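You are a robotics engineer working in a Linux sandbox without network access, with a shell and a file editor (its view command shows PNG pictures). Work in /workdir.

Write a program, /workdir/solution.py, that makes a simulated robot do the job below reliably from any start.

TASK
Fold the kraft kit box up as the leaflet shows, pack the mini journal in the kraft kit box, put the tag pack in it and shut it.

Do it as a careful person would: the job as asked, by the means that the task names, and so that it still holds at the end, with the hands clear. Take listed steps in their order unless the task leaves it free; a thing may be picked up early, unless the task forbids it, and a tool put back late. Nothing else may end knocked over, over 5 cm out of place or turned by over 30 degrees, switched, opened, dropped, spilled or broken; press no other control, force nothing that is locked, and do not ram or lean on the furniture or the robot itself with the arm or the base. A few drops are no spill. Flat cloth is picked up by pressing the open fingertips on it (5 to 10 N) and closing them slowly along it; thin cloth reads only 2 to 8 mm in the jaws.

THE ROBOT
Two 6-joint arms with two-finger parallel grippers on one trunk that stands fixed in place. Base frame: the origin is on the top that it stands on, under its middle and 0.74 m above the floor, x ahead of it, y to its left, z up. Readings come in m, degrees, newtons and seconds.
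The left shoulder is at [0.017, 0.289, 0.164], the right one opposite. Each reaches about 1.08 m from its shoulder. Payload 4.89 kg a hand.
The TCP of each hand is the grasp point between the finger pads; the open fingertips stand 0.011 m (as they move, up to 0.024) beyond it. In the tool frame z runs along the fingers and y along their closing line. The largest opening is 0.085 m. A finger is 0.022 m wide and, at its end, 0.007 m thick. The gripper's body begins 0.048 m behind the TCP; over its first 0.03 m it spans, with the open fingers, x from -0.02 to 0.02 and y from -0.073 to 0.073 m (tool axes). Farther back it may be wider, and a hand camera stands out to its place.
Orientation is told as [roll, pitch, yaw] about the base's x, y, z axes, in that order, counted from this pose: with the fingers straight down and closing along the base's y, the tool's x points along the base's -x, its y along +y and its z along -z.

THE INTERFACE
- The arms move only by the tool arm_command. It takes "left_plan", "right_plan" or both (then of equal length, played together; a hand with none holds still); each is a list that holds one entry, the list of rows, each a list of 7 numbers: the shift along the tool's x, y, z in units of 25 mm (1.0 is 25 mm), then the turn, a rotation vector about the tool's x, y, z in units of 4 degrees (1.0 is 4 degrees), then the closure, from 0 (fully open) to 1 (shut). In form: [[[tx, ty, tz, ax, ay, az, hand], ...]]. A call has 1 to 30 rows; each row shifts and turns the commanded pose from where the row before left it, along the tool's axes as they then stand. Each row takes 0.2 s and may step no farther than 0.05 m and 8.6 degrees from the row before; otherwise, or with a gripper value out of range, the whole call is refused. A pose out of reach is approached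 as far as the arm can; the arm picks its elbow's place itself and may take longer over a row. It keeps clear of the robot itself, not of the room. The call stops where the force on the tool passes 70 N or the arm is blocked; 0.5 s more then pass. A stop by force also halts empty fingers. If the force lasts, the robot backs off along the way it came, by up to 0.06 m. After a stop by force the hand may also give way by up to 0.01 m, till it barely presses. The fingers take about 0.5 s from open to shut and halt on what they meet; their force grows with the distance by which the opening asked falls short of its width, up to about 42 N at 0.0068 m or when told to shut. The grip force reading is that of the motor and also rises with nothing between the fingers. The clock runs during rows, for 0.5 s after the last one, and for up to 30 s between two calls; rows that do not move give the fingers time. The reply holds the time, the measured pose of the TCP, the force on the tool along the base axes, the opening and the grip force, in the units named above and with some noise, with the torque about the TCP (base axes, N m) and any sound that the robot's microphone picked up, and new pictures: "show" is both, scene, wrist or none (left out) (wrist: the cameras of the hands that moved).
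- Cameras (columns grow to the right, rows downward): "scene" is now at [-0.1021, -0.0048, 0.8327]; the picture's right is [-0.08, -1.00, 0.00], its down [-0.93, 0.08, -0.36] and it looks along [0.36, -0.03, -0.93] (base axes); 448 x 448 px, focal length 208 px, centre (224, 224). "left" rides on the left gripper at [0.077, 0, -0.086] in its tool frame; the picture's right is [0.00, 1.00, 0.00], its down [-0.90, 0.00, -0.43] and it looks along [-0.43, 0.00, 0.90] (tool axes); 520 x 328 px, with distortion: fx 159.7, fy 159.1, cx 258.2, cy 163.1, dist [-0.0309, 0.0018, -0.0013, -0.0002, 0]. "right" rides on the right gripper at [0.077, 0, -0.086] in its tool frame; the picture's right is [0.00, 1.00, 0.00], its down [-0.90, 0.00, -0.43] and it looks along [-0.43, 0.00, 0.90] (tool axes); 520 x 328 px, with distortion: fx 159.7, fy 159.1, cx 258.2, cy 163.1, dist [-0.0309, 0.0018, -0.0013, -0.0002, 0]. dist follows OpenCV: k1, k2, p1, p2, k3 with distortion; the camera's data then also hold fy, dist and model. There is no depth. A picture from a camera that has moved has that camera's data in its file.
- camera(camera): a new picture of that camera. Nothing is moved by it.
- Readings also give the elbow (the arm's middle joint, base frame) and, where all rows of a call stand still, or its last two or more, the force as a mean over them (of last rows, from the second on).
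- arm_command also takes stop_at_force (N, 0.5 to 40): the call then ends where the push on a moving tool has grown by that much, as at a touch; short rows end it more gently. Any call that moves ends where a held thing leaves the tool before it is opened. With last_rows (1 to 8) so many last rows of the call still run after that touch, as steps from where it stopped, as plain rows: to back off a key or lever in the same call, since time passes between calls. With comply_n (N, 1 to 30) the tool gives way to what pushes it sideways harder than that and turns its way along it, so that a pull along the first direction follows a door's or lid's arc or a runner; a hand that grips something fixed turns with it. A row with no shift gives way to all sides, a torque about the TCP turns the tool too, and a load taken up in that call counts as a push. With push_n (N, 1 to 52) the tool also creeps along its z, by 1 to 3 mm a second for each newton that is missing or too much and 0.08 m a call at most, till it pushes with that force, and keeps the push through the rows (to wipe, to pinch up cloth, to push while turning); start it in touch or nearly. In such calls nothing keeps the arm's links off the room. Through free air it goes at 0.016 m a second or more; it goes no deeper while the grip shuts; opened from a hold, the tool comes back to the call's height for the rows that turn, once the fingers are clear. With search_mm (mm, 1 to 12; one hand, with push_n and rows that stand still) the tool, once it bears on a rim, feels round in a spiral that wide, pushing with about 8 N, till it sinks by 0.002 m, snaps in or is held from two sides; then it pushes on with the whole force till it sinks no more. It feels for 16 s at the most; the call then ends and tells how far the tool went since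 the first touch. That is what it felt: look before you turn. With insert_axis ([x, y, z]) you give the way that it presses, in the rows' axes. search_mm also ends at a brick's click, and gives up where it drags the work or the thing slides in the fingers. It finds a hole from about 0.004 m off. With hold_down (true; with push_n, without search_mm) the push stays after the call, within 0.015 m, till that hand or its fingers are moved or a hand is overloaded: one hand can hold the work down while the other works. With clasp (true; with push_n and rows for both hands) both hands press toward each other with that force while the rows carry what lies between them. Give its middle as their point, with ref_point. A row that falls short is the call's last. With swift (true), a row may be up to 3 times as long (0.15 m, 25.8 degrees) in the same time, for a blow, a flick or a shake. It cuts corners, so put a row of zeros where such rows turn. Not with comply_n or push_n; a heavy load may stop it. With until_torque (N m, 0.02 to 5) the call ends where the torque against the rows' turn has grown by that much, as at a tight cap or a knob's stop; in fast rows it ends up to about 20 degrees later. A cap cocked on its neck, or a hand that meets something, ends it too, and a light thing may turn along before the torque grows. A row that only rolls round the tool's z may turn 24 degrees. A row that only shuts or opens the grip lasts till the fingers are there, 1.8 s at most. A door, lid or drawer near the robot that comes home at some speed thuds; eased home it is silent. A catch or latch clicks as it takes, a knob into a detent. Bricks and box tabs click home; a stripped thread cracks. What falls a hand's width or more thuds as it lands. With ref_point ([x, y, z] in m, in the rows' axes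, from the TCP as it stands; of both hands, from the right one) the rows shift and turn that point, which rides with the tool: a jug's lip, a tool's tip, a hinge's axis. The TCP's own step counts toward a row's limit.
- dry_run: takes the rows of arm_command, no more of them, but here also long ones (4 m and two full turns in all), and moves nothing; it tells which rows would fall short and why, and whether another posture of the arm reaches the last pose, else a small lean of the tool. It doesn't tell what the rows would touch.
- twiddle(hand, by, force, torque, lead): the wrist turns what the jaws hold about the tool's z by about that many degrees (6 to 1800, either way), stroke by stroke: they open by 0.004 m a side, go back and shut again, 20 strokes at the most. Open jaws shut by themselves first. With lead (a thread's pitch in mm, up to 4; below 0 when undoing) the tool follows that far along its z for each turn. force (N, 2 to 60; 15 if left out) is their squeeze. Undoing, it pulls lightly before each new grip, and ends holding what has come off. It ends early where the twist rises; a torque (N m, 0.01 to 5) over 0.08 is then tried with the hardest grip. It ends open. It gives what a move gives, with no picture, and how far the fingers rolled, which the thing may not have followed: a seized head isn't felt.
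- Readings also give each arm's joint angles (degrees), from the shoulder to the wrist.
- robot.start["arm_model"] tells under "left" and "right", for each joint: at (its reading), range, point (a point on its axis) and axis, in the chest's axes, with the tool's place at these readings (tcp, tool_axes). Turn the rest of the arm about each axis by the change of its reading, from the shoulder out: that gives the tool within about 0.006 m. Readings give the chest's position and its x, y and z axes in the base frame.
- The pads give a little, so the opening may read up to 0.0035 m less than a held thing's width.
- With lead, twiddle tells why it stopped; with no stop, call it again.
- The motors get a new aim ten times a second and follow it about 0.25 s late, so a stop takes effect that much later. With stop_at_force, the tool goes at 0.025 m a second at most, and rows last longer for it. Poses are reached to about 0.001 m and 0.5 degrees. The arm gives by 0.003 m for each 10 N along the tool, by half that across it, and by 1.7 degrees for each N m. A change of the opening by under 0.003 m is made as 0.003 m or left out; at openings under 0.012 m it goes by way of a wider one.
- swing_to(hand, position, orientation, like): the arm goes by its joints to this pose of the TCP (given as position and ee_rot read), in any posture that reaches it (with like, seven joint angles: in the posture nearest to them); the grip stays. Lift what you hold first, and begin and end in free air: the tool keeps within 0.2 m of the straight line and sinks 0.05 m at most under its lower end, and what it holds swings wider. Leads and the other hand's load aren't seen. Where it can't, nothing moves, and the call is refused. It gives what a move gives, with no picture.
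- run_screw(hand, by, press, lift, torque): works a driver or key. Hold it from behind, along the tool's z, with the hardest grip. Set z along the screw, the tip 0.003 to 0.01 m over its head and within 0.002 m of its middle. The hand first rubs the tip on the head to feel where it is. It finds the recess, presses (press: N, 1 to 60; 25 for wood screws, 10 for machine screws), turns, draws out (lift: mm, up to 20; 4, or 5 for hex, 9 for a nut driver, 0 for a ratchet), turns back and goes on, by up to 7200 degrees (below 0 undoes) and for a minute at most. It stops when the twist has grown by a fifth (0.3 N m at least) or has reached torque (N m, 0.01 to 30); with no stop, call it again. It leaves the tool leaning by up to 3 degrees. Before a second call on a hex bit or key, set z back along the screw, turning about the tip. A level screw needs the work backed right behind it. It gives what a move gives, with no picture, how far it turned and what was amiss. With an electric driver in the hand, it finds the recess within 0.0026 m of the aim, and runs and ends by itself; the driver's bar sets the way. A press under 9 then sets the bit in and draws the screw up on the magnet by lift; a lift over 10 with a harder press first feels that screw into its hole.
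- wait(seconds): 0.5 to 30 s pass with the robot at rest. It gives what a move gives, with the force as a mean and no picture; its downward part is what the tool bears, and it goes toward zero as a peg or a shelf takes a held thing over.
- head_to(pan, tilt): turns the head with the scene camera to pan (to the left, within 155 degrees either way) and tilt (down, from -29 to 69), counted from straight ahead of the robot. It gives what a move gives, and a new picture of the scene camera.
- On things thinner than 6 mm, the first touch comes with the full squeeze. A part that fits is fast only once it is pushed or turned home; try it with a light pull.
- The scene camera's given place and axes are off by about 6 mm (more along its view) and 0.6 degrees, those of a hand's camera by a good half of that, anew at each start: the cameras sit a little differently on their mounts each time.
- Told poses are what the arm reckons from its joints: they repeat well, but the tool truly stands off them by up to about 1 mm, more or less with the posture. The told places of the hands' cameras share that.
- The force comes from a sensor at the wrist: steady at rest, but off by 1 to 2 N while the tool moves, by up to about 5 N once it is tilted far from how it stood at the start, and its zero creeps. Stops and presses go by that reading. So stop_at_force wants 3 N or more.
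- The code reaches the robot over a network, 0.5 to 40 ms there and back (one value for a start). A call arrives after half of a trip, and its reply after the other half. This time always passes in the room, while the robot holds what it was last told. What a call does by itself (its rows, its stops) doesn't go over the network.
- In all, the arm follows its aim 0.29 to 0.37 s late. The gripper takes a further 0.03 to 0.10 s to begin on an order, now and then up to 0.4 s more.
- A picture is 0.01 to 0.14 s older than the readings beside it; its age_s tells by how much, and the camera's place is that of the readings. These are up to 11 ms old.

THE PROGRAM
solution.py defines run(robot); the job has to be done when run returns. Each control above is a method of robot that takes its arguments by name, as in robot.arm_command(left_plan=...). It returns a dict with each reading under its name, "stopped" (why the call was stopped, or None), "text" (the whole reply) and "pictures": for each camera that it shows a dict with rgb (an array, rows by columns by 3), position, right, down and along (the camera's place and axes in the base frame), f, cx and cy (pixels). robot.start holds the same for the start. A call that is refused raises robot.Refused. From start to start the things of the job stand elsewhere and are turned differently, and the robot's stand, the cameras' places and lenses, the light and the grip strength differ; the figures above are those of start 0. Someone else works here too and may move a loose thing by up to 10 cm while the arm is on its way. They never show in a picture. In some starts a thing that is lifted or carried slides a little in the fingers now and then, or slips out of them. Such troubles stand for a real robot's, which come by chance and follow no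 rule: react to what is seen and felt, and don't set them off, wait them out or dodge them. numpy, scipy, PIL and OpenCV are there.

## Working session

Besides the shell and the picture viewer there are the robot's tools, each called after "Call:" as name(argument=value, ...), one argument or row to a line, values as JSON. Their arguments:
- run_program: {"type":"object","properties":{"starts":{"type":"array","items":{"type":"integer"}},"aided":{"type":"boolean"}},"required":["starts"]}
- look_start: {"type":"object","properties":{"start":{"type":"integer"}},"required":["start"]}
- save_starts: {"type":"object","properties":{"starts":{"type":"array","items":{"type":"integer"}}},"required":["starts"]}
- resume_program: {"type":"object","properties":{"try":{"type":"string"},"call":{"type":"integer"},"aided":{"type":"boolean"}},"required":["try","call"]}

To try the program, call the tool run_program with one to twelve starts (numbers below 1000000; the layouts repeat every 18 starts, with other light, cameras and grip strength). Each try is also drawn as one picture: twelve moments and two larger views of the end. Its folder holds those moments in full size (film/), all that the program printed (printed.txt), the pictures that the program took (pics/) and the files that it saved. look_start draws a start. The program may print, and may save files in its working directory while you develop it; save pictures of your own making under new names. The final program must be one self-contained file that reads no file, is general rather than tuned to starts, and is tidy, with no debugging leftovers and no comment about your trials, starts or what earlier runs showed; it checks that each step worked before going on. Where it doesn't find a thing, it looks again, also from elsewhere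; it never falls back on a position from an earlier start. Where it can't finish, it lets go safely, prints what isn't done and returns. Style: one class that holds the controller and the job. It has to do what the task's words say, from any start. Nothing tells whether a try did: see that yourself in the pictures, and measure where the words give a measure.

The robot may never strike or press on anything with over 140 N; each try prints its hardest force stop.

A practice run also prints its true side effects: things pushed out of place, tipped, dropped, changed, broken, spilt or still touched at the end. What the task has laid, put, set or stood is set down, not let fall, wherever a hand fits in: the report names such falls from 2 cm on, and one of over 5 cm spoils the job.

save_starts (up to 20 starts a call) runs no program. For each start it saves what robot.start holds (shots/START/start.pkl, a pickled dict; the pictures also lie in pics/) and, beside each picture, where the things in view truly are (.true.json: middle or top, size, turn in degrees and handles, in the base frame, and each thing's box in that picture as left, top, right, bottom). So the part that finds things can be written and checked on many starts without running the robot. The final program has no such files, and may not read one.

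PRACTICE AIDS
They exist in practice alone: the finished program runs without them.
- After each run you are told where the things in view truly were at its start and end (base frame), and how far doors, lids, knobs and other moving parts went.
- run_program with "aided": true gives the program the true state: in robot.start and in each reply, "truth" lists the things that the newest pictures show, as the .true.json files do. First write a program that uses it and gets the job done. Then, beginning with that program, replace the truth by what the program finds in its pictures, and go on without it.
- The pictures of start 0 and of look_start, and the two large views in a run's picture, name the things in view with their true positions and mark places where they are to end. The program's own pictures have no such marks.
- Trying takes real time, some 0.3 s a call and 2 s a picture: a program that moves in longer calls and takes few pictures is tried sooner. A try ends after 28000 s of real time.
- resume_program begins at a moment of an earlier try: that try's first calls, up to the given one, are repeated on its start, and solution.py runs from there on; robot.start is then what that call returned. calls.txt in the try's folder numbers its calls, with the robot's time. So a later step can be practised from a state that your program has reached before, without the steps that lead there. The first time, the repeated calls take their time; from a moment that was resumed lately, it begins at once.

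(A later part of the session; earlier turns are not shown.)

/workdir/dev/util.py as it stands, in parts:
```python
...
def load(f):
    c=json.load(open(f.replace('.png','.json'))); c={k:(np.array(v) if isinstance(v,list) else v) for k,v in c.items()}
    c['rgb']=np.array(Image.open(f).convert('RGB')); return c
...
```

```bash
cd /workdir; for f in runs/011*/log.txt; do echo $f; tail -n +4 $f | cut -c1-190 ; done
```

```text
runs/011_start61/log.txt
lift 11s | L p[-0.5 129.2 23.6] e[-0.5 5.7 1.6] a1.3 F[-2.0 21.7 9.3] | R p[0.1 -128.5 23.5] e[0.1 -5.1 1.5] a1.1 F[-2.6 -18.8 7.0]
    +side=36, -side=37 ('[0 0 2]', 118.0, 0)
off 12s | L p[-0.1 143.1 2.1] F[0.2 -0.1 0.4] | R p[0.2 -143.1 2.0] F[-0.2 0.1 0.9]
on 16s | L p[-0.1 78.6 18.9] e[-0.1 5.1 0.9] a1.1 F[0.6 16.5 7.5] | R p[-0.1 -77.8 19.9] e[-0.2 -4.4 1.9] a1.0 F[0.1 -16.7 7.2]
off 23s | L p[0.5 116.2 59.9] F[0.5 -0.5 -0.6] | R p[0.2 -116.3 60.1] F[0.4 0.3 0.2]
    +side=82, -side=82, -back ear=-2 ('[-1 -0 2]', 117.0, 0)
hold 25s | L p[-24.9 49.9 4.9] e[0.1 -0.1 3.9] F[0.1 2.6 11.8] | R p[97.0 -115.0 26.4] F[-0.1 0.0 0.4]
ear 28s | R p[83.5 -61.6 28.9] e[6.0 -4.2 2.9] a1.1 F[14.2 -14.3 4.2]
    -front ear=41, +side=82, front wall=-12, wall top=7, back wall=3, inner wall=2, -side=105, -back ear=-2 ('[-11 9 5]', 116.0, 3)
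ear 29s | R p[55.1 -58.8 27.6] e[3.9 -2.3 1.6] a0.9 F[11.1 -10.2 1.1]
    -front ear=42, +side=82, front wall=-5, wall top=4, inner wall=2, -side=98, -back ear=-2 ('[-32 25 3]', 109.0, 1)
off 36s | R p[60.6 -110.3 70.2] F[0.5 0.4 -0.1]
    +side=82, -front ear=22, -side=82, -back ear=-2 ('[-31 26 2]', 111.0, 0)
rel 37s | L p[-25.0 50.3 71.1] F[-0.2 -0.1 -0.1]
hold 40s | L p[96.5 114.6 26.2] F[-0.1 0.2 0.7] | R p[-25.0 -50.4 5.2] e[-0.0 -0.3 4.2] F[-5.2 0.1 13.4]
ear 43s | L p[77.3 56.3 26.7] F[1.7 -1.5 2.0]
    -side=76, +front ear=53, -front ear=22, -back ear=-2, +side=84 ('[-30 25 2]', 111.0, 0)
ear 44s | L p[51.0 54.7 27.8] e[0.0 -1.4 1.8] F[1.1 -4.5 3.4]
    -side=76, +front ear=82, -front ear=22, +side=86, -back ear=-2 ('[-32 25 2]', 113.0, 0)
off 51s | L p[60.1 109.8 70.4] F[0.3 -0.5 0.2]
    -side=76, -front ear=22, +front ear=46, -back ear=-2, +side=82 ('[-32 25 2]', 113.0, 0)
rel 52s | R p[-25.3 -49.9 71.1] F[-0.7 1.0 -0.3]
hold 56s | L p[-14.7 49.4 5.0] e[0.3 -0.5 8.0] F[-1.0 4.6 25.1] | R p[177.7 0.3 0.0] F[-0.4 -0.0 1.0]
in 59s | R p[162.2 0.0 0.2] e[2.1 0.0 0.2] F[4.8 0.2 0.5]
arc 61s | R p[154.2 -0.3 33.4] e[1.7 -0.2 -0.4] F[3.5 -0.2 -1.2]
    +side=79, inner wall=10, wall top=11, front wall=14, +front ear=46, -front ear=27, -side=61, -back ear=-2 ('[-0 -1 2]', 113.0, 0)
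off 63s | R p[174.7 -0.5 2.3] F[-0.4 -0.2 0.5]
    +side=79, +front ear=46, -front ear=22, -side=65, -back ear=-2 ('[-0 -1 2]', 113.0, 0)
arc 67s | R p[80.2 -45.1 68.9] F[0.4 0.7 0.4]
    +side=79, -front ear=22, +front ear=46, -side=65, -back ear=-2 ('[-0 -1 2]', 113.0, 0)
over 69s | R p[64.0 -44.9 60.7] e[1.1 0.1 0.7] F[0.2 -0.0 0.7]
    +side=79, -front ear=22, +front ear=46, -side=65, -back ear=-2 ('[-0 -1 2]', 113.0, 0)
over 70s | R p[51.5 -45.2 44.6] F[0.2 0.1 0.6]
    +side=79, -front ear=22, -side=65, +front ear=46, -back ear=-2 ('[-0 -1 2]', 113.0, 0)
over 72s | R p[47.9 -45.1 36.9] e[0.9 -0.1 0.9] F[0.3 0.4 0.9]
    +side=79, -front ear=22, -side=65, +front ear=46, -back ear=-2 ('[-0 -1 2]', 113.0, 0)
off 77s | R p[120.9 -44.9 85.4] F[-0.9 -0.4 0.4]
    +side=79, +front ear=46, -front ear=22, -side=65, -back ear=-2 ('[-0 -1 2]', 113.0, 0)
go 81s | R p[138.5 -45.4 62.7] e[1.0 -0.3 0.7] F[-0.2 0.3 1.1] w55.1
roll 84s | R p[78.3 -45.1 43.0] e[0.8 -0.0 1.0] F[0.7 0.2 0.3] w55.1
    +side=79, -front ear=22, +front ear=46, -side=65, -back ear=-2 ('[-0 -1 2]', 112.0, 0)
roll 85s | R p[75.0 -44.9 34.9] F[-0.1 -0.3 0.3] w51.3
    +side=79, -front ear=22, -side=65, +front ear=46, -back ear=-2 ('[-0 -1 2]', 112.0, 0)
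roll 87s | R p[57.6 -45.5 32.8] F[0.5 -0.1 0.4] w28.1
    +side=79, -front ear=22, -side=66, +front ear=46, -back ear=-2 ('[-0 -1 2]', 112.0, 0)
roll 88s | R p[60.1 -44.8 21.9] F[-0.4 0.4 0.7] w21.5
    +side=79, -front ear=22, -side=66, +front ear=46, -back ear=-2 ('[-0 -1 2]', 112.0, 0)
roll 90s | R p[66.2 -45.3 17.9] e[0.7 -0.2 1.0] F[-0.6 0.2 0.6] w7.2
    +side=79, -front ear=22, -side=66, +front ear=46, -back ear=-2 ('[-0 -1 2]', 112.0, 0)
roll 92s | R p[66.2 -45.3 18.2] e[0.5 -0.2 1.2] F[-0.6 0.3 0.6]
    +side=79, -front ear=22, -side=66, +front ear=46, -back ear=-2 ('[-0 -1 2]', 112.0, 0)
rel 94s | R p[65.8 -45.4 71.0] F[-0.1 0.2 0.2] w30.7
    +side=79, -front ear=22, +front ear=46, -side=66, -back ear=-2 ('[-0 -1 2]', 112.0, 0)
rel 95s | L p[-14.8 50.3 66.6] F[-0.4 0.1 0.1]
runs/011_start7/log.txt
lift 10s | L p[-0.5 129.7 22.5] e[-0.4 6.2 0.5] a1.3 F[-1.7 22.0 8.2] | R p[0.4 -128.8 23.5] e[0.4 -5.4 1.5] a0.9 F[0.1 -17.8 6.5]
    +side=35, -side=37 ('[0 0 2]', 118.0, 0)
off 12s | L p[0.3 143.6 1.5] F[-0.1 -0.0 0.2] | R p[-0.5 -143.0 2.0] F[-0.2 -0.1 0.5]
on 16s | L p[0.1 78.7 21.7] e[0.1 1.5 -0.3] F[1.3 5.7 1.8] | R p[0.0 -78.7 22.4] e[-0.0 -1.6 0.4] F[0.6 -6.0 2.4]
off 22s | L p[0.1 116.5 59.7] F[0.2 -0.5 -0.3] | R p[-0.0 -115.9 60.2] F[-0.0 -0.4 -0.2]
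    -side=78, +side=78 ('[-0 -1 2]', 118.0, 0)
hold 24s | L p[-24.5 50.0 5.4] e[0.4 0.2 4.3] F[-0.4 1.7 12.0] | R p[97.1 -115.1 26.0] F[-0.4 -0.5 0.2]
ear 27s | R p[77.4 -57.3 26.0] F[1.2 -0.1 0.4]
    -front ear=97, +side=78, -side=91 ('[0 1 2]', 118.0, 0)
ear 28s | R p[50.9 -56.5 25.9] F[0.3 -0.0 0.2]
    -front ear=134, +side=78, -side=76 ('[0 1 2]', 118.0, 0)
off 35s | R p[60.3 -109.9 70.2] F[0.1 0.2 -0.2]
    +side=78, -front ear=77, -side=74 ('[0 1 2]', 118.0, 0)
rel 36s | L p[-24.6 50.1 70.8] F[0.0 -0.1 -1.2]
hold 39s | L p[96.9 114.8 26.2] F[-0.0 -0.2 -0.4] | R p[-25.0 -50.2 5.2] e[0.0 -0.2 4.2] F[-3.1 -0.4 12.8]
ear 42s | L p[77.3 57.0 25.6] F[1.5 0.5 0.3]
    +front ear=96, -side=74, +side=91, -front ear=77 ('[0 1 2]', 118.0, 0)
ear 43s | L p[51.0 56.1 25.6] F[0.8 -0.4 0.2]
    +front ear=133, -side=74, +side=77, -front ear=77 ('[0 1 2]', 118.0, 0)
off 50s | L p[60.5 109.7 70.0] F[0.2 -0.3 -0.2]
    -side=74, +front ear=77, +side=74, -front ear=77 ('[0 1 2]', 118.0, 0)
rel 51s | R p[-24.9 -50.1 70.5] F[-0.1 -0.5 -1.0]
hold 55s | L p[-14.9 49.7 5.1] e[0.1 -0.2 8.1] F[-0.7 4.3 23.8] | R p[177.3 -0.1 0.4] F[-0.4 0.1 0.2]
in 58s | R p[162.5 -0.6 0.4] e[2.3 -0.5 0.4] F[7.0 -0.4 0.0]
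arc 60s | R p[154.5 -0.9 33.8] e[1.9 -0.8 -0.0] F[5.9 -1.4 0.1]
    +side=74, inner wall=9, wall top=10, front wall=15, +front ear=77, -front ear=77, -side=74 ('[-0 -1 2]', 117.0, 0)
off 62s | R p[174.7 -0.0 2.4] F[-0.4 -0.1 0.2]
    +side=74, +front ear=77, -front ear=77, -side=74 ('[-0 -1 2]', 117.0, 0)
arc 66s | R p[80.3 -45.2 69.6] F[-0.1 -0.2 0.1]
    +side=74, -front ear=77, +front ear=77, -side=74 ('[-0 -1 2]', 117.0, 0)
over 68s | R p[63.2 -45.3 59.9] F[-0.1 -0.1 0.3]
    +side=74, -front ear=77, +front ear=77, -side=74 ('[-0 -1 2]', 117.0, 0)
over 69s | R p[51.2 -44.9 44.1] F[-0.1 -0.1 0.3]
    +side=74, -front ear=77, -side=74, +front ear=77 ('[-0 -1 2]', 117.0, 0)
off 74s | R p[121.1 -45.6 85.4] F[-0.7 0.0 0.2]
    +side=74, +front ear=77, -front ear=77, -side=74 ('[-0 -1 2]', 117.0, 0)
go 78s | R p[137.7 -45.0 63.0] F[-0.1 0.3 0.1] w55.6
roll 80s | R p[77.8 -44.8 42.6] F[-0.2 -0.4 0.1] w55.6
    +side=74, -front ear=77, +front ear=77, -side=74 ('[-0 -1 2]', 117.0, 0)
roll 82s | R p[74.7 -45.0 34.6] F[-0.5 -0.3 0.3] w51.6
    -front ear=77, +side=74, +front ear=77, -side=74 ('[-0 -1 2]', 117.0, 0)
roll 84s | R p[57.4 -45.0 33.0] F[0.2 -0.2 0.3] w28.1
    +side=74, -front ear=84, -side=74, +front ear=77 ('[-0 -1 2]', 117.0, 0)
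roll 85s | R p[60.2 -44.8 21.6] F[-0.2 0.0 0.7] w23.6
    -front ear=84, +side=74, -side=74, +front ear=77 ('[-0 -1 2]', 117.0, 0)
roll 87s | R p[66.0 -45.0 16.9] F[-0.0 -0.3 0.2] w7.2
    -front ear=86, +side=74, -side=74, +front ear=77 ('[-0 -1 2]', 117.0, 0)
roll 88s | R p[65.6 -44.9 17.1] F[-1.9 -0.2 0.3] w3.2
    -front ear=89, +side=74, -side=74, +front ear=77 ('[-0 -1 2]', 117.0, 0)
rel 90s | R p[65.9 -45.0 71.0] F[-0.1 -0.0 -0.1] w30.7
    +side=74, -front ear=77, +front ear=77, -side=74 ('[-0 -1 2]', 117.0, 0)
rel 91s | L p[-14.8 50.6 66.8] F[0.6 -0.4 -0.6]
```

```bash
cd /workdir; ls; ls dev runs; cat dev/lib.py; cat dev/st1.py; cat dev/e6.py; cat dev/mk.sh; cat dev/util.py
```

```text
__pycache__
all.png
dev
pics
runs
shots
solution.py
start0
z.png
z2.png
dev:
e1.py
e2.py
e3.py
e4.py
e5.py
e6.py
lib.py
mk.sh
st1.py
t.py
util.py

runs:
002_start1
003_start13
004_start0
005_start15
006_start16
006_start2
007_start2
007_start7
008_start12
008_start7
010_start25
010_start43
010_start61
010_start7
011_start61
011_start7
import numpy as np, json, pickle, time
import cv2
from scipy.spatial.transform import Rotation as Rot
R0=np.diag([-1.,1,-1])
Z=np.array([0,0,1.])
def unit(v): v=np.asarray(v,float); return v/np.linalg.norm(v)
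def rot(axis,deg): return Rot.from_rotvec(unit(axis)*np.radians(deg)).as_matrix()
def rpy(R): return Rot.from_matrix(R@R0.T).as_euler('xyz',degrees=True).tolist()
def from_rpy(e): return Rot.from_euler('xyz',e,degrees=True).as_matrix()@R0
def frame(z,x):
    z=unit(z); x=np.asarray(x,float); x=unit(x-z*(x@z)); return np.array([x,np.cross(z,x),z]).T
def cam_pose(pos,along,down):
    along=unit(along); down=np.array(down,float);down=unit(down-along*(down@along))
    C=np.array([np.cross(down,along),down,along]).T
    Ct=np.array([[0,1,0],[-.903,0,-.43],[-.43,0,.903]]).T
    R=Rot.from_matrix(C@Ct.T).as_matrix()
    return np.array(pos)-R@np.array([.077,0,-.086]),R
def f3(v,n=4): return '['+' '.join(f'{x:.{n}f}' for x in v)+']'
def ik(h,p,R,flip=False):
    """joint angles (as read) and the arm's points"""
    M=np.diag([1,1 if h=='left' else -1,1.]); p=M@p; z=M@R[:,2]; x=M@R[:,0]
    W=p-0.242*z; b=np.array([.06,.42,.164]); dv=W-b; rr=np.hypot(*dv[:2])
    if rr<.135: return None
    ph=np.arctan2(dv[1],dv[0])+np.arcsin(.134/rr); er=np.array([np.cos(ph),np.sin(ph),0]); el=np.cross(Z,er)
    a6=unit(np.cross(z,el))*(-1 if flip else 1); w1=W-.1*a6-b; r,hz=w1@er,w1[2]
    c=(r*r+hz*hz-.425**2-.392**2)/(2*.425*.392)
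    if abs(c)>1: return None
    q4=np.arccos(c); q2=np.arctan2(r,hz)-np.arctan2(.392*np.sin(q4),.425+.392*c)
    q5=(np.degrees(q2+q4+np.arctan2(a6[2],a6@er))+66)%360-66
    q6=np.degrees(np.arctan2(np.cross(-el,z)@a6,-el@z))
    q7=np.degrees(np.arctan2(np.cross(-a6,x)@-z,-a6@x))
    return [float(v) for v in (-np.degrees(ph),np.degrees(q2),0,np.degrees(q4),q5,q6,q7)]
class Dev:
    def __init__(s,robot):
        s.robot=robot; s.r=robot.start; s.logf=open('log.txt','w'); s.cmd={}; s.grip={}; s.truths=[]; s.n=0; s.B=np.eye(3); s.O=np.zeros(3)
        for h in('left','right'):
            s.cmd[h]=s.meas(h); s.grip[h]=float(np.clip(1-s.r[h+'_width']/0.085,0,1))
            if s.grip[h]>0.97: s.grip[h]=1.0
    def log(s,*a): print(*a,file=s.logf,flush=True)
    def meas(s,h): return np.array(s.r[h+'_position']),from_rpy(s.r[h+'_ee_rot'])
    def note(s,tag,hands):
        r=s.r; t=f"{tag} {r['t']:.0f}s"
        for h in hands:
            p,R=s.meas(h); e=(p-s.cmd[h][0])*1000; a=np.degrees(Rot.from_matrix(R@s.cmd[h][1].T).magnitude())
            t+=f" | {h[0].upper()} p{f3(s.B.T@(p+R[:,2]*(24.3-57+np.sqrt(57**2-(r[h+'_width']*500-5.9)**2))/1000-s.O)*1000,1)}{(' e'+f3(s.B.T@e,1)) if np.linalg.norm(e)>1.2 else ''}{f' a{a:.1f}' if a>0.7 else ''} F{f3(s.B.T@r.get(h+'_mean force',r[h+'_wrist_force']),1)}"+(f" w{r[h+'_width']*1000:.1f}" if r[h+'_width']>0.0005 else '')
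        if r.get('stopped'): t+=' STOP '+str(r['stopped'])[8:].replace('the force on the tool','F')[:45]
        for l in r['text'].split('\n'):
            if not l.startswith(('t:','left_','right_','chest','head','left joints','right joints','stop','pictures','truth')): t+=' ## '+l[:160]
        s.log(t)
    def swing(s,h,p,R,like=None):
        kw={'like':like or ik(h,np.array(p),R)}
        try: s.r=s.robot.swing_to(hand=h,position=list(map(float,p)),orientation=rpy(R),**kw)
        except s.robot.Refused as e: s.log('swing refused',h,f3(p),e); return False
        s.cmd[h]=(np.array(p),R); s.note('swing'+f3(s.r[h+'_joint angles'],0),[h]); return True
    def shot(s,cam):
        r=s.robot.camera(camera=cam); s.angles(r); return r['pictures'][cam]
    def angles(s,r):
        if 'truth' in r:
            tr=r['truth']; s.truths.append(tr); pickle.dump(s.truths,open('truths.pkl','wb'))
            th=tr['things'] if isinstance(tr,dict) else tr
            s.ang={t['name'].replace('kraft kit box ',''):t['now'] for t in th if 'now' in t}
            s.log('   ',', '.join(f"{t['name'].replace('kraft kit box ','').replace('right ','+').replace('left ','-')}={t['now']:.0f}" for t in th if 'now' in t and abs(t['now'])>1.5), *[(f3(s.B.T@(t['centre']-s.O)*1000,0),t['yaw'],t['tilt']) for t in th if t['name']=='kraft kit box'])
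    def dense(s,paths,v,w):
        """paths: hand -> list of (p,R,grip); equal length"""
        out={h:[] for h in paths}; cur={h:(*s.cmd[h],s.grip[h]) for h in paths}
        for k in range(len(next(iter(paths.values())))):
            n=1; tgt={}
            for h in paths:
                e=paths[h][k]; p,R=np.asarray(e[0],float),e[1]; g=e[2] if len(e)>2 and e[2] is not None else cur[h][2]
                rv=Rot.from_matrix(cur[h][1].T@R).as_rotvec(); tgt[h]=(p,rv,g,R)
                n=max(n,int(np.ceil(np.linalg.norm(p-cur[h][0])/v-1e-6)),int(np.ceil(np.degrees(np.linalg.norm(rv))/w-1e-6)))
            for h in paths:
                p,rv,g,R=tgt[h]; p0,Ra,g0=cur[h]
                for i in range(1,n+1):
                    a=i/n; out[h].append((p0+(p-p0)*a,Ra@Rot.from_rotvec(rv*a).as_matrix(),g0+(g-g0)*a))
                cur[h]=(p,R,g)
        return out
    def rows(s,h,poses):
        p0,Ra=s.cmd[h]; rows=[]
        for p,R,g in poses:
            rows.append([*map(float,Ra.T@(p-p0)/0.025),*map(float,np.degrees(Rot.from_matrix(Ra.T@R).as_rotvec())/4),float(np.clip(g,0,1))]); p0,Ra=p,R
        return rows
    def move(s,tag='move',v=0.04,w=8,show=None,left=None,right=None,**kw):
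        paths={h:p for h,p in(('left',left),('right',right)) if p is not None}
        d=s.dense(paths,v,w); n=len(next(iter(d.values())))
        for i in range(0,n,30):
            args={h+'_plan':[s.rows(h,d[h][i:i+30])] for h in d}
            if show and i+30>=n: args['show']=show
            s.r=s.robot.arm_command(**args,**kw)
            for h in d:
                e=d[h][i:i+30][-1]; s.cmd[h]=e[:2]; s.grip[h]=e[2]
            s.note(tag,list(d))
            if 'out of reach' in s.r['text']: raise RuntimeError('short')
            if s.r['stopped'] or 'push_n' in kw or 'comply_n' in kw:
                for h in d: s.cmd[h]=s.meas(h)
            if s.r['stopped']: break
        if show: s.angles(s.r)
        return s.r
    def dry(s,left=None,right=None):
        paths={h:p for h,p in(('left',left),('right',right)) if p is not None}
        d=s.dense(paths,1,170)
        r=s.robot.dry_run(**{h+'_plan':[s.rows(h,d[h])] for h in d}); return r['text']
    def box(s,r=None):
        th=(r or s.robot.start)['truth']
        t=[t for t in th if t['name']=='kraft kit box'][0]
        ys=[t['yaw']-90]
        for q in th:
            n=q['name'][14:]; off={'front wall':90,'wall top':90,'inner wall':90,'back wall':-90,'lid':-90,'lid flap':-90,'left side':180,'right side':0}.get(n)
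            if off is not None: ys.append(ys[0]+(np.degrees(np.arctan2(q['axis'][1],q['axis'][0]))+off-ys[0]+180)%360-180)
        s.B=rot(Z,np.mean(ys[1:] or ys)); s.O=np.array([*t['centre'][:2],0])
    def rebox(s): s.box({'truth':s.truths[-1]})
    def G(s,x,y,z,R,w=0):
        off=24.3-57+np.sqrt(57**2-(w/2-5.9)**2)
        return (s.P(x,y,z)-R[:,2]*off/1000,R,1-w/85)
    def up(s,h,dz): return (s.cmd[h][0]+Z*dz/1000,s.cmd[h][1])
    def P(s,x,y,z): return s.O+s.B@np.array([x,y,z])/1000
    def F(s,z,x): return s.B@frame(z,x)
    def tip(s,xyz,R,g=1.0,off=(0,0,24)):
        return (s.P(*xyz)-R@np.array(off)/1000,R,g)
c_=lambda a:np.cos(np.radians(a)); s_=lambda a:np.sin(np.radians(a))
SY={'left':1,'right':-1}; OTHER={'left':'right','right':'left'}
def RV(d,h,lean=0): return d.F([0,-SY[h]*s_(lean),-c_(lean)],[0,SY[h],0])
def sides(d,top=(66,22),hold=4):
    RL=RV(d,'left'); RR=RV(d,'right')
    d.swing('left',*d.tip((0,145,60),RL)[:2]); d.swing('right',*d.tip((0,-145,60),RR)[:2])
    def both(tag,pts,**kw):
        d.move(tag,left=[d.G(0,y+11,z,RL) for y,z in pts],right=[d.G(0,-y-11,z,RR) for y,z in pts],**kw)
    both('down',[(134,24)]*3+[(134,4),(134,0),(128,0)])
    both('lift',[(117,0),(117,0),(116,6),(114.5,11),(113,17),(112,22),(112,22)],v=0.003,show='wrist')
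    both('off',[(124,15),(132,10),(132,2)],v=0.008)
    both('on',[(124,2),(119,13),(111,24),(100,25),(88,25),top],v=0.006)
    d.robot.wait(seconds=hold)
    both('off',[(88,28),(100,30),(105,60)],v=0.02,show='wrist'); d.rebox()
def hold(d,h,x,y,depth=8,other=None):
    R=RV(d,h,15); o=OTHER[h]
    path={h:[d.G(x,y,70,R),d.G(x,y,12,R),d.G(x,y,6-depth,R)]}
    if other: path[o]=other
    d.move('hold',v=0.025,**path)
def ear(d,h,sx,top=140,wait=4):
    sy=SY[h]; R=RV(d,h)
    def pt(a,r=33,z=26):
        n=np.array([s_(a),c_(a)]); p=np.array([65.7+r*c_(a),90-r*s_(a)])+n*(1.5+11*abs(n[1])+10*abs(n[0]))
        return d.G(p[0]*sx,p[1]*sy,z,R)
    hold(d,OTHER[h],-25*sx,-50*sy,5,[d.G(97*sx,115*sy,70,R),d.G(97*sx,115*sy,40,R),d.G(97*sx,115*sy,26,R)])
    d.move('ear',**{h:[pt(a) for a in (0,20,40,60,80,90,90)]},v=0.012,show='wrist')
    d.move('ear',**{h:[pt(a) for a in (110,125,top,top,top)]},v=0.012,show='wrist')
    d.robot.wait(seconds=wait)
    d.move('off',**{h:[pt(a) for a in (120,100,80,60)]+[pt(60,z=70),d.G(60*sx,110*sy,70,R)]},v=0.025,show='wrist')
    d.move('rel',**{OTHER[h]:[d.up(OTHER[h],70)]})
def front(d,k):
    h='right'; R=d.F([0,0,-1],[1,0,0]); T=lambda x,z,y=0:d.G(x+11,y,z,R)
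    hold(d,'left',-15,50,9,[T(166,70),T(166,8),T(166,0)])
    d.move('in',right=[T(156,0),T(149,0),T(149,0),T(149,0)],v=0.003)
    d.move('arc',right=[T(69+80*c_(a),80*s_(a)) for a in (5,12,25,25)],v=0.005,show='wrist')
    d.move('off',right=[T(160,20),T(163,2)],v=0.01,show='wrist')
    d.move('arc',right=[T(153,2)]+[T(69+85*c_(a),85*s_(a)-16,-a/2) for a in (20,30,50,70,90,90)],v=0.01,show='wrist')
    for x,z in ((52,60),(40,44),(36,36))[:2+(k%2)]:
        d.move('over',right=[T(x,z,-45)]*3,v=0.008,show='wrist')
    d.robot.wait(seconds=3)
    d.move('off',right=[T(50,60,-45),T(90,85,-45),T(110,85,-45)],v=0.02,show='wrist')
def roll(d,k):
    R=RV(d,'right'); y=-45
    T=lambda a,b,z:d.G((a+b)/2,y,z,R,b-a)
    d.move('go',right=[T(110,165,85),T(110,165,62)])
    d.move('roll',right=[T(75,130,62),T(58,113,52),T(50,105,42),T(50,105,42)],v=0.008,show='wrist')
    d.move('roll',right=[T(49,100,34),T(49,100,34)],v=0.008,show='wrist')
    d.move('roll',right=[T(43,71,32)]*3,v=0.004,show='wrist')
    d.move('roll',right=[T(49,71,21)]*3,v=0.004,show='wrist')
    d.move('roll',right=[T(57,70,17),T(62,69,17),T(62,69,17),T(62,69,17)],v=0.004,show='wrist')
    d.move('roll',right=[T(65.7,65.7,17)]*3,v=0.004,show='wrist')
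    d.move('rel',right=[T(50,81,17)]*3+[T(50,81,70)],show='both')
    d.move('rel',left=[d.up('left',70)])
def run(robot):
    d=Dev(robot); d.box(); k=[182.4,188.2,177.8,219.6].index(robot.start['pictures']['scene']['f'])
    sides(d,top=(66,22) if k<2 else (62,18))
    ear(d,'right',1); ear(d,'left',1); d.rebox()
    front(d,k); roll(d,k)
#!/bin/sh
cd /workdir/dev; cat lib.py "$@" > ../solution.py; python3 -m py_compile ../solution.py
import json,glob,numpy as np,cv2,pickle
from PIL import Image
exec(open('/workdir/dev/lib.py').read())
def load(f):
    c=json.load(open(f.replace('.png','.json'))); c={k:(np.array(v) if isinstance(v,list) else v) for k,v in c.items()}
    c['rgb']=np.array(Image.open(f).convert('RGB')); return c
def project(c,P):
    d=np.asarray(P)-c['position']; z=d@c['along']; x=d@c['right']/z; y=d@c['down']/z
    if 'dist' in c:
        k1,k2,p1,p2,k3=c['dist']; r2=x*x+y*y; s=1+k1*r2+k2*r2*r2+k3*r2**3
        x,y=x*s+2*p1*x*y+p2*(r2+2*x*x),y*s+p1*(r2+2*y*y)+2*p2*x*y
    u=np.stack([c['cx']+c['f']*x,c['cy']+c.get('fy',c['f'])*y],-1); u[z<0.005]=-1e4
    return u
def rectify(c,O,B,xr,yr,res,z=3):
    X,Y=np.meshgrid(np.arange(*xr,res),np.arange(yr[1],yr[0],-res))
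    P=O+np.stack([X,Y,0*X+z],-1)@B.T/1000
    u=project(c,P).astype(np.float32)
    return cv2.remap(c['rgb'],u[...,0],u[...,1],cv2.INTER_CUBIC)
```

```bash
cd /workdir; ls shots/7 shots/7/pics pics start0/pics; python3 -c "
import json
t=json.load(open('shots/7/pics/000_scene.true.json'))
th=t['things'] if isinstance(t,dict) else t
for q in th: print(q)
"; cat runs/011_start7/log.txt | cut -c1-220 | tail -40
```

```text
pics:

shots/7:
pics
start.pkl

shots/7/pics:
000_left.json
000_left.png
000_left.true.json
000_right.json
000_right.png
000_right.true.json
000_scene.json
000_scene.png
000_scene.true.json

start0/pics:
000_left.json
000_left.png
000_right.json
000_right.png
000_scene.json
000_scene.png
{'name': 'kraft kit box', 'centre': [0.22, 0.011, 0.002], 'size': [0.173, 0.138, 0.003], 'yaw': 118.0, 'tilt': 0, 'foot_top_z': [0.0, 0.003], 'box': [209, 203, 253, 240]}
{'name': 'mini journal', 'centre': [0.211, -0.243, 0.009], 'size': [0.057, 0.082, 0.017], 'yaw': 47.0, 'tilt': 0, 'foot_top_z': [0.0, 0.017], 'box': [274, 218, 295, 238]}
{'name': 'kraft kit box inside', 'top': [0.218, 0.01, 0.003], 'size': [0.146, 0.101], 'yaw': 118.0}
{'name': 'tag pack', 'centre': [0.138, 0.236, 0.008], 'size': [0.05, 0.085, 0.016], 'yaw': 101.0, 'tilt': 0, 'foot_top_z': [0.0, 0.017], 'box': [176, 222, 187, 241]}
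{'name': 'kraft kit box inner wall', 'centre': [0.338, 0.073, 0.002], 'handles': [[0.348, 0.079, 0.002]], 'moves': 'turns', 'axis': [0.47, -0.89, 0.0], 'pivot': [0.321, 0.064, 0.002], 'now': 0.0, 'shut_open': [90.0, 0.0], 'box': [205, 190, 238, 206]}
{'name': 'kraft kit box left front ear', 'centre': [0.349, -0.041, 0.002], 'handles': [[0.361, -0.025, 0.002]], 'moves': 'turns', 'axis': [0.47, -0.89, 0.0], 'pivot': [0.327, -0.053, 0.002], 'now': 0.0, 'shut_open': [90.0, 0.0], 'box': [239, 194, 249, 203]}
{'name': 'kraft kit box wall top', 'centre': [0.319, 0.063, 0.002], 'moves': 'turns', 'axis': [0.47, -0.89, 0.0], 'pivot': [0.315, 0.061, 0.002], 'now': -0.0, 'shut_open': [90.0, 0.0], 'box': [207, 196, 238, 207]}
{'name': 'kraft kit box right front ear', 'centre': [0.25, 0.147, 0.002], 'handles': [[0.268, 0.151, 0.002]], 'moves': 'turns', 'axis': [0.47, -0.89, 0.0], 'pivot': [0.228, 0.136, 0.002], 'now': 0.0, 'shut_open': [90.0, 0.0], 'box': [201, 207, 209, 218]}
{'name': 'kraft kit box left side', 'centre': [0.269, -0.083, 0.002], 'moves': 'turns', 'axis': [-0.89, -0.47, 0.0], 'pivot': [0.26, -0.066, 0.002], 'now': 0.0, 'shut_open': [90.0, 0.0], 'box': [242, 201, 260, 227]}
{'name': 'kraft kit box front wall', 'centre': [0.298, 0.052, 0.002], 'moves': 'turns', 'axis': [0.47, -0.89, 0.0], 'pivot': [0.281, 0.043, 0.002], 'now': -0.0, 'shut_open': [90.0, 0.0], 'box': [207, 197, 242, 214]}
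    +side=78, -front ear=77, -side=74 ('[0 1 2]', 118.0, 0)
rel 36s | L p[-24.6 50.1 70.8] F[0.0 -0.1 -1.2]
hold 39s | L p[96.9 114.8 26.2] F[-0.0 -0.2 -0.4] | R p[-25.0 -50.2 5.2] e[0.0 -0.2 4.2] F[-3.1 -0.4 12.8]
ear 42s | L p[77.3 57.0 25.6] F[1.5 0.5 0.3]
    +front ear=96, -side=74, +side=91, -front ear=77 ('[0 1 2]', 118.0, 0)
ear 43s | L p[51.0 56.1 25.6] F[0.8 -0.4 0.2]
    +front ear=133, -side=74, +side=77, -front ear=77 ('[0 1 2]', 118.0, 0)
off 50s | L p[60.5 109.7 70.0] F[0.2 -0.3 -0.2]
    -side=74, +front ear=77, +side=74, -front ear=77 ('[0 1 2]', 118.0, 0)
rel 51s | R p[-24.9 -50.1 70.5] F[-0.1 -0.5 -1.0]
hold 55s | L p[-14.9 49.7 5.1] e[0.1 -0.2 8.1] F[-0.7 4.3 23.8] | R p[177.3 -0.1 0.4] F[-0.4 0.1 0.2]
in 58s | R p[162.5 -0.6 0.4] e[2.3 -0.5 0.4] F[7.0 -0.4 0.0]
arc 60s | R p[154.5 -0.9 33.8] e[1.9 -0.8 -0.0] F[5.9 -1.4 0.1]
    +side=74, inner wall=9, wall top=10, front wall=15, +front ear=77, -front ear=77, -side=74 ('[-0 -1 2]', 117.0, 0)
off 62s | R p[174.7 -0.0 2.4] F[-0.4 -0.1 0.2]
    +side=74, +front ear=77, -front ear=77, -side=74 ('[-0 -1 2]', 117.0, 0)
arc 66s | R p[80.3 -45.2 69.6] F[-0.1 -0.2 0.1]
    +side=74, -front ear=77, +front ear=77, -side=74 ('[-0 -1 2]', 117.0, 0)
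over 68s | R p[63.2 -45.3 59.9] F[-0.1 -0.1 0.3]
    +side=74, -front ear=77, +front ear=77, -side=74 ('[-0 -1 2]', 117.0, 0)
over 69s | R p[51.2 -44.9 44.1] F[-0.1 -0.1 0.3]
    +side=74, -front ear=77, -side=74, +front ear=77 ('[-0 -1 2]', 117.0, 0)
off 74s | R p[121.1 -45.6 85.4] F[-0.7 0.0 0.2]
    +side=74, +front ear=77, -front ear=77, -side=74 ('[-0 -1 2]', 117.0, 0)
go 78s | R p[137.7 -45.0 63.0] F[-0.1 0.3 0.1] w55.6
roll 80s | R p[77.8 -44.8 42.6] F[-0.2 -0.4 0.1] w55.6
    +side=74, -front ear=77, +front ear=77, -side=74 ('[-0 -1 2]', 117.0, 0)
roll 82s | R p[74.7 -45.0 34.6] F[-0.5 -0.3 0.3] w51.6
    -front ear=77, +side=74, +front ear=77, -side=74 ('[-0 -1 2]', 117.0, 0)
roll 84s | R p[57.4 -45.0 33.0] F[0.2 -0.2 0.3] w28.1
    +side=74, -front ear=84, -side=74, +front ear=77 ('[-0 -1 2]', 117.0, 0)
roll 85s | R p[60.2 -44.8 21.6] F[-0.2 0.0 0.7] w23.6
    -front ear=84, +side=74, -side=74, +front ear=77 ('[-0 -1 2]', 117.0, 0)
roll 87s | R p[66.0 -45.0 16.9] F[-0.0 -0.3 0.2] w7.2
    -front ear=86, +side=74, -side=74, +front ear=77 ('[-0 -1 2]', 117.0, 0)
roll 88s | R p[65.6 -44.9 17.1] F[-1.9 -0.2 0.3] w3.2
    -front ear=89, +side=74, -side=74, +front ear=77 ('[-0 -1 2]', 117.0, 0)
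rel 90s | R p[65.9 -45.0 71.0] F[-0.1 -0.0 -0.1] w30.7
    +side=74, -front ear=77, +front ear=77, -side=74 ('[-0 -1 2]', 117.0, 0)
rel 91s | L p[-14.8 50.6 66.8] F[0.6 -0.4 -0.6]
```

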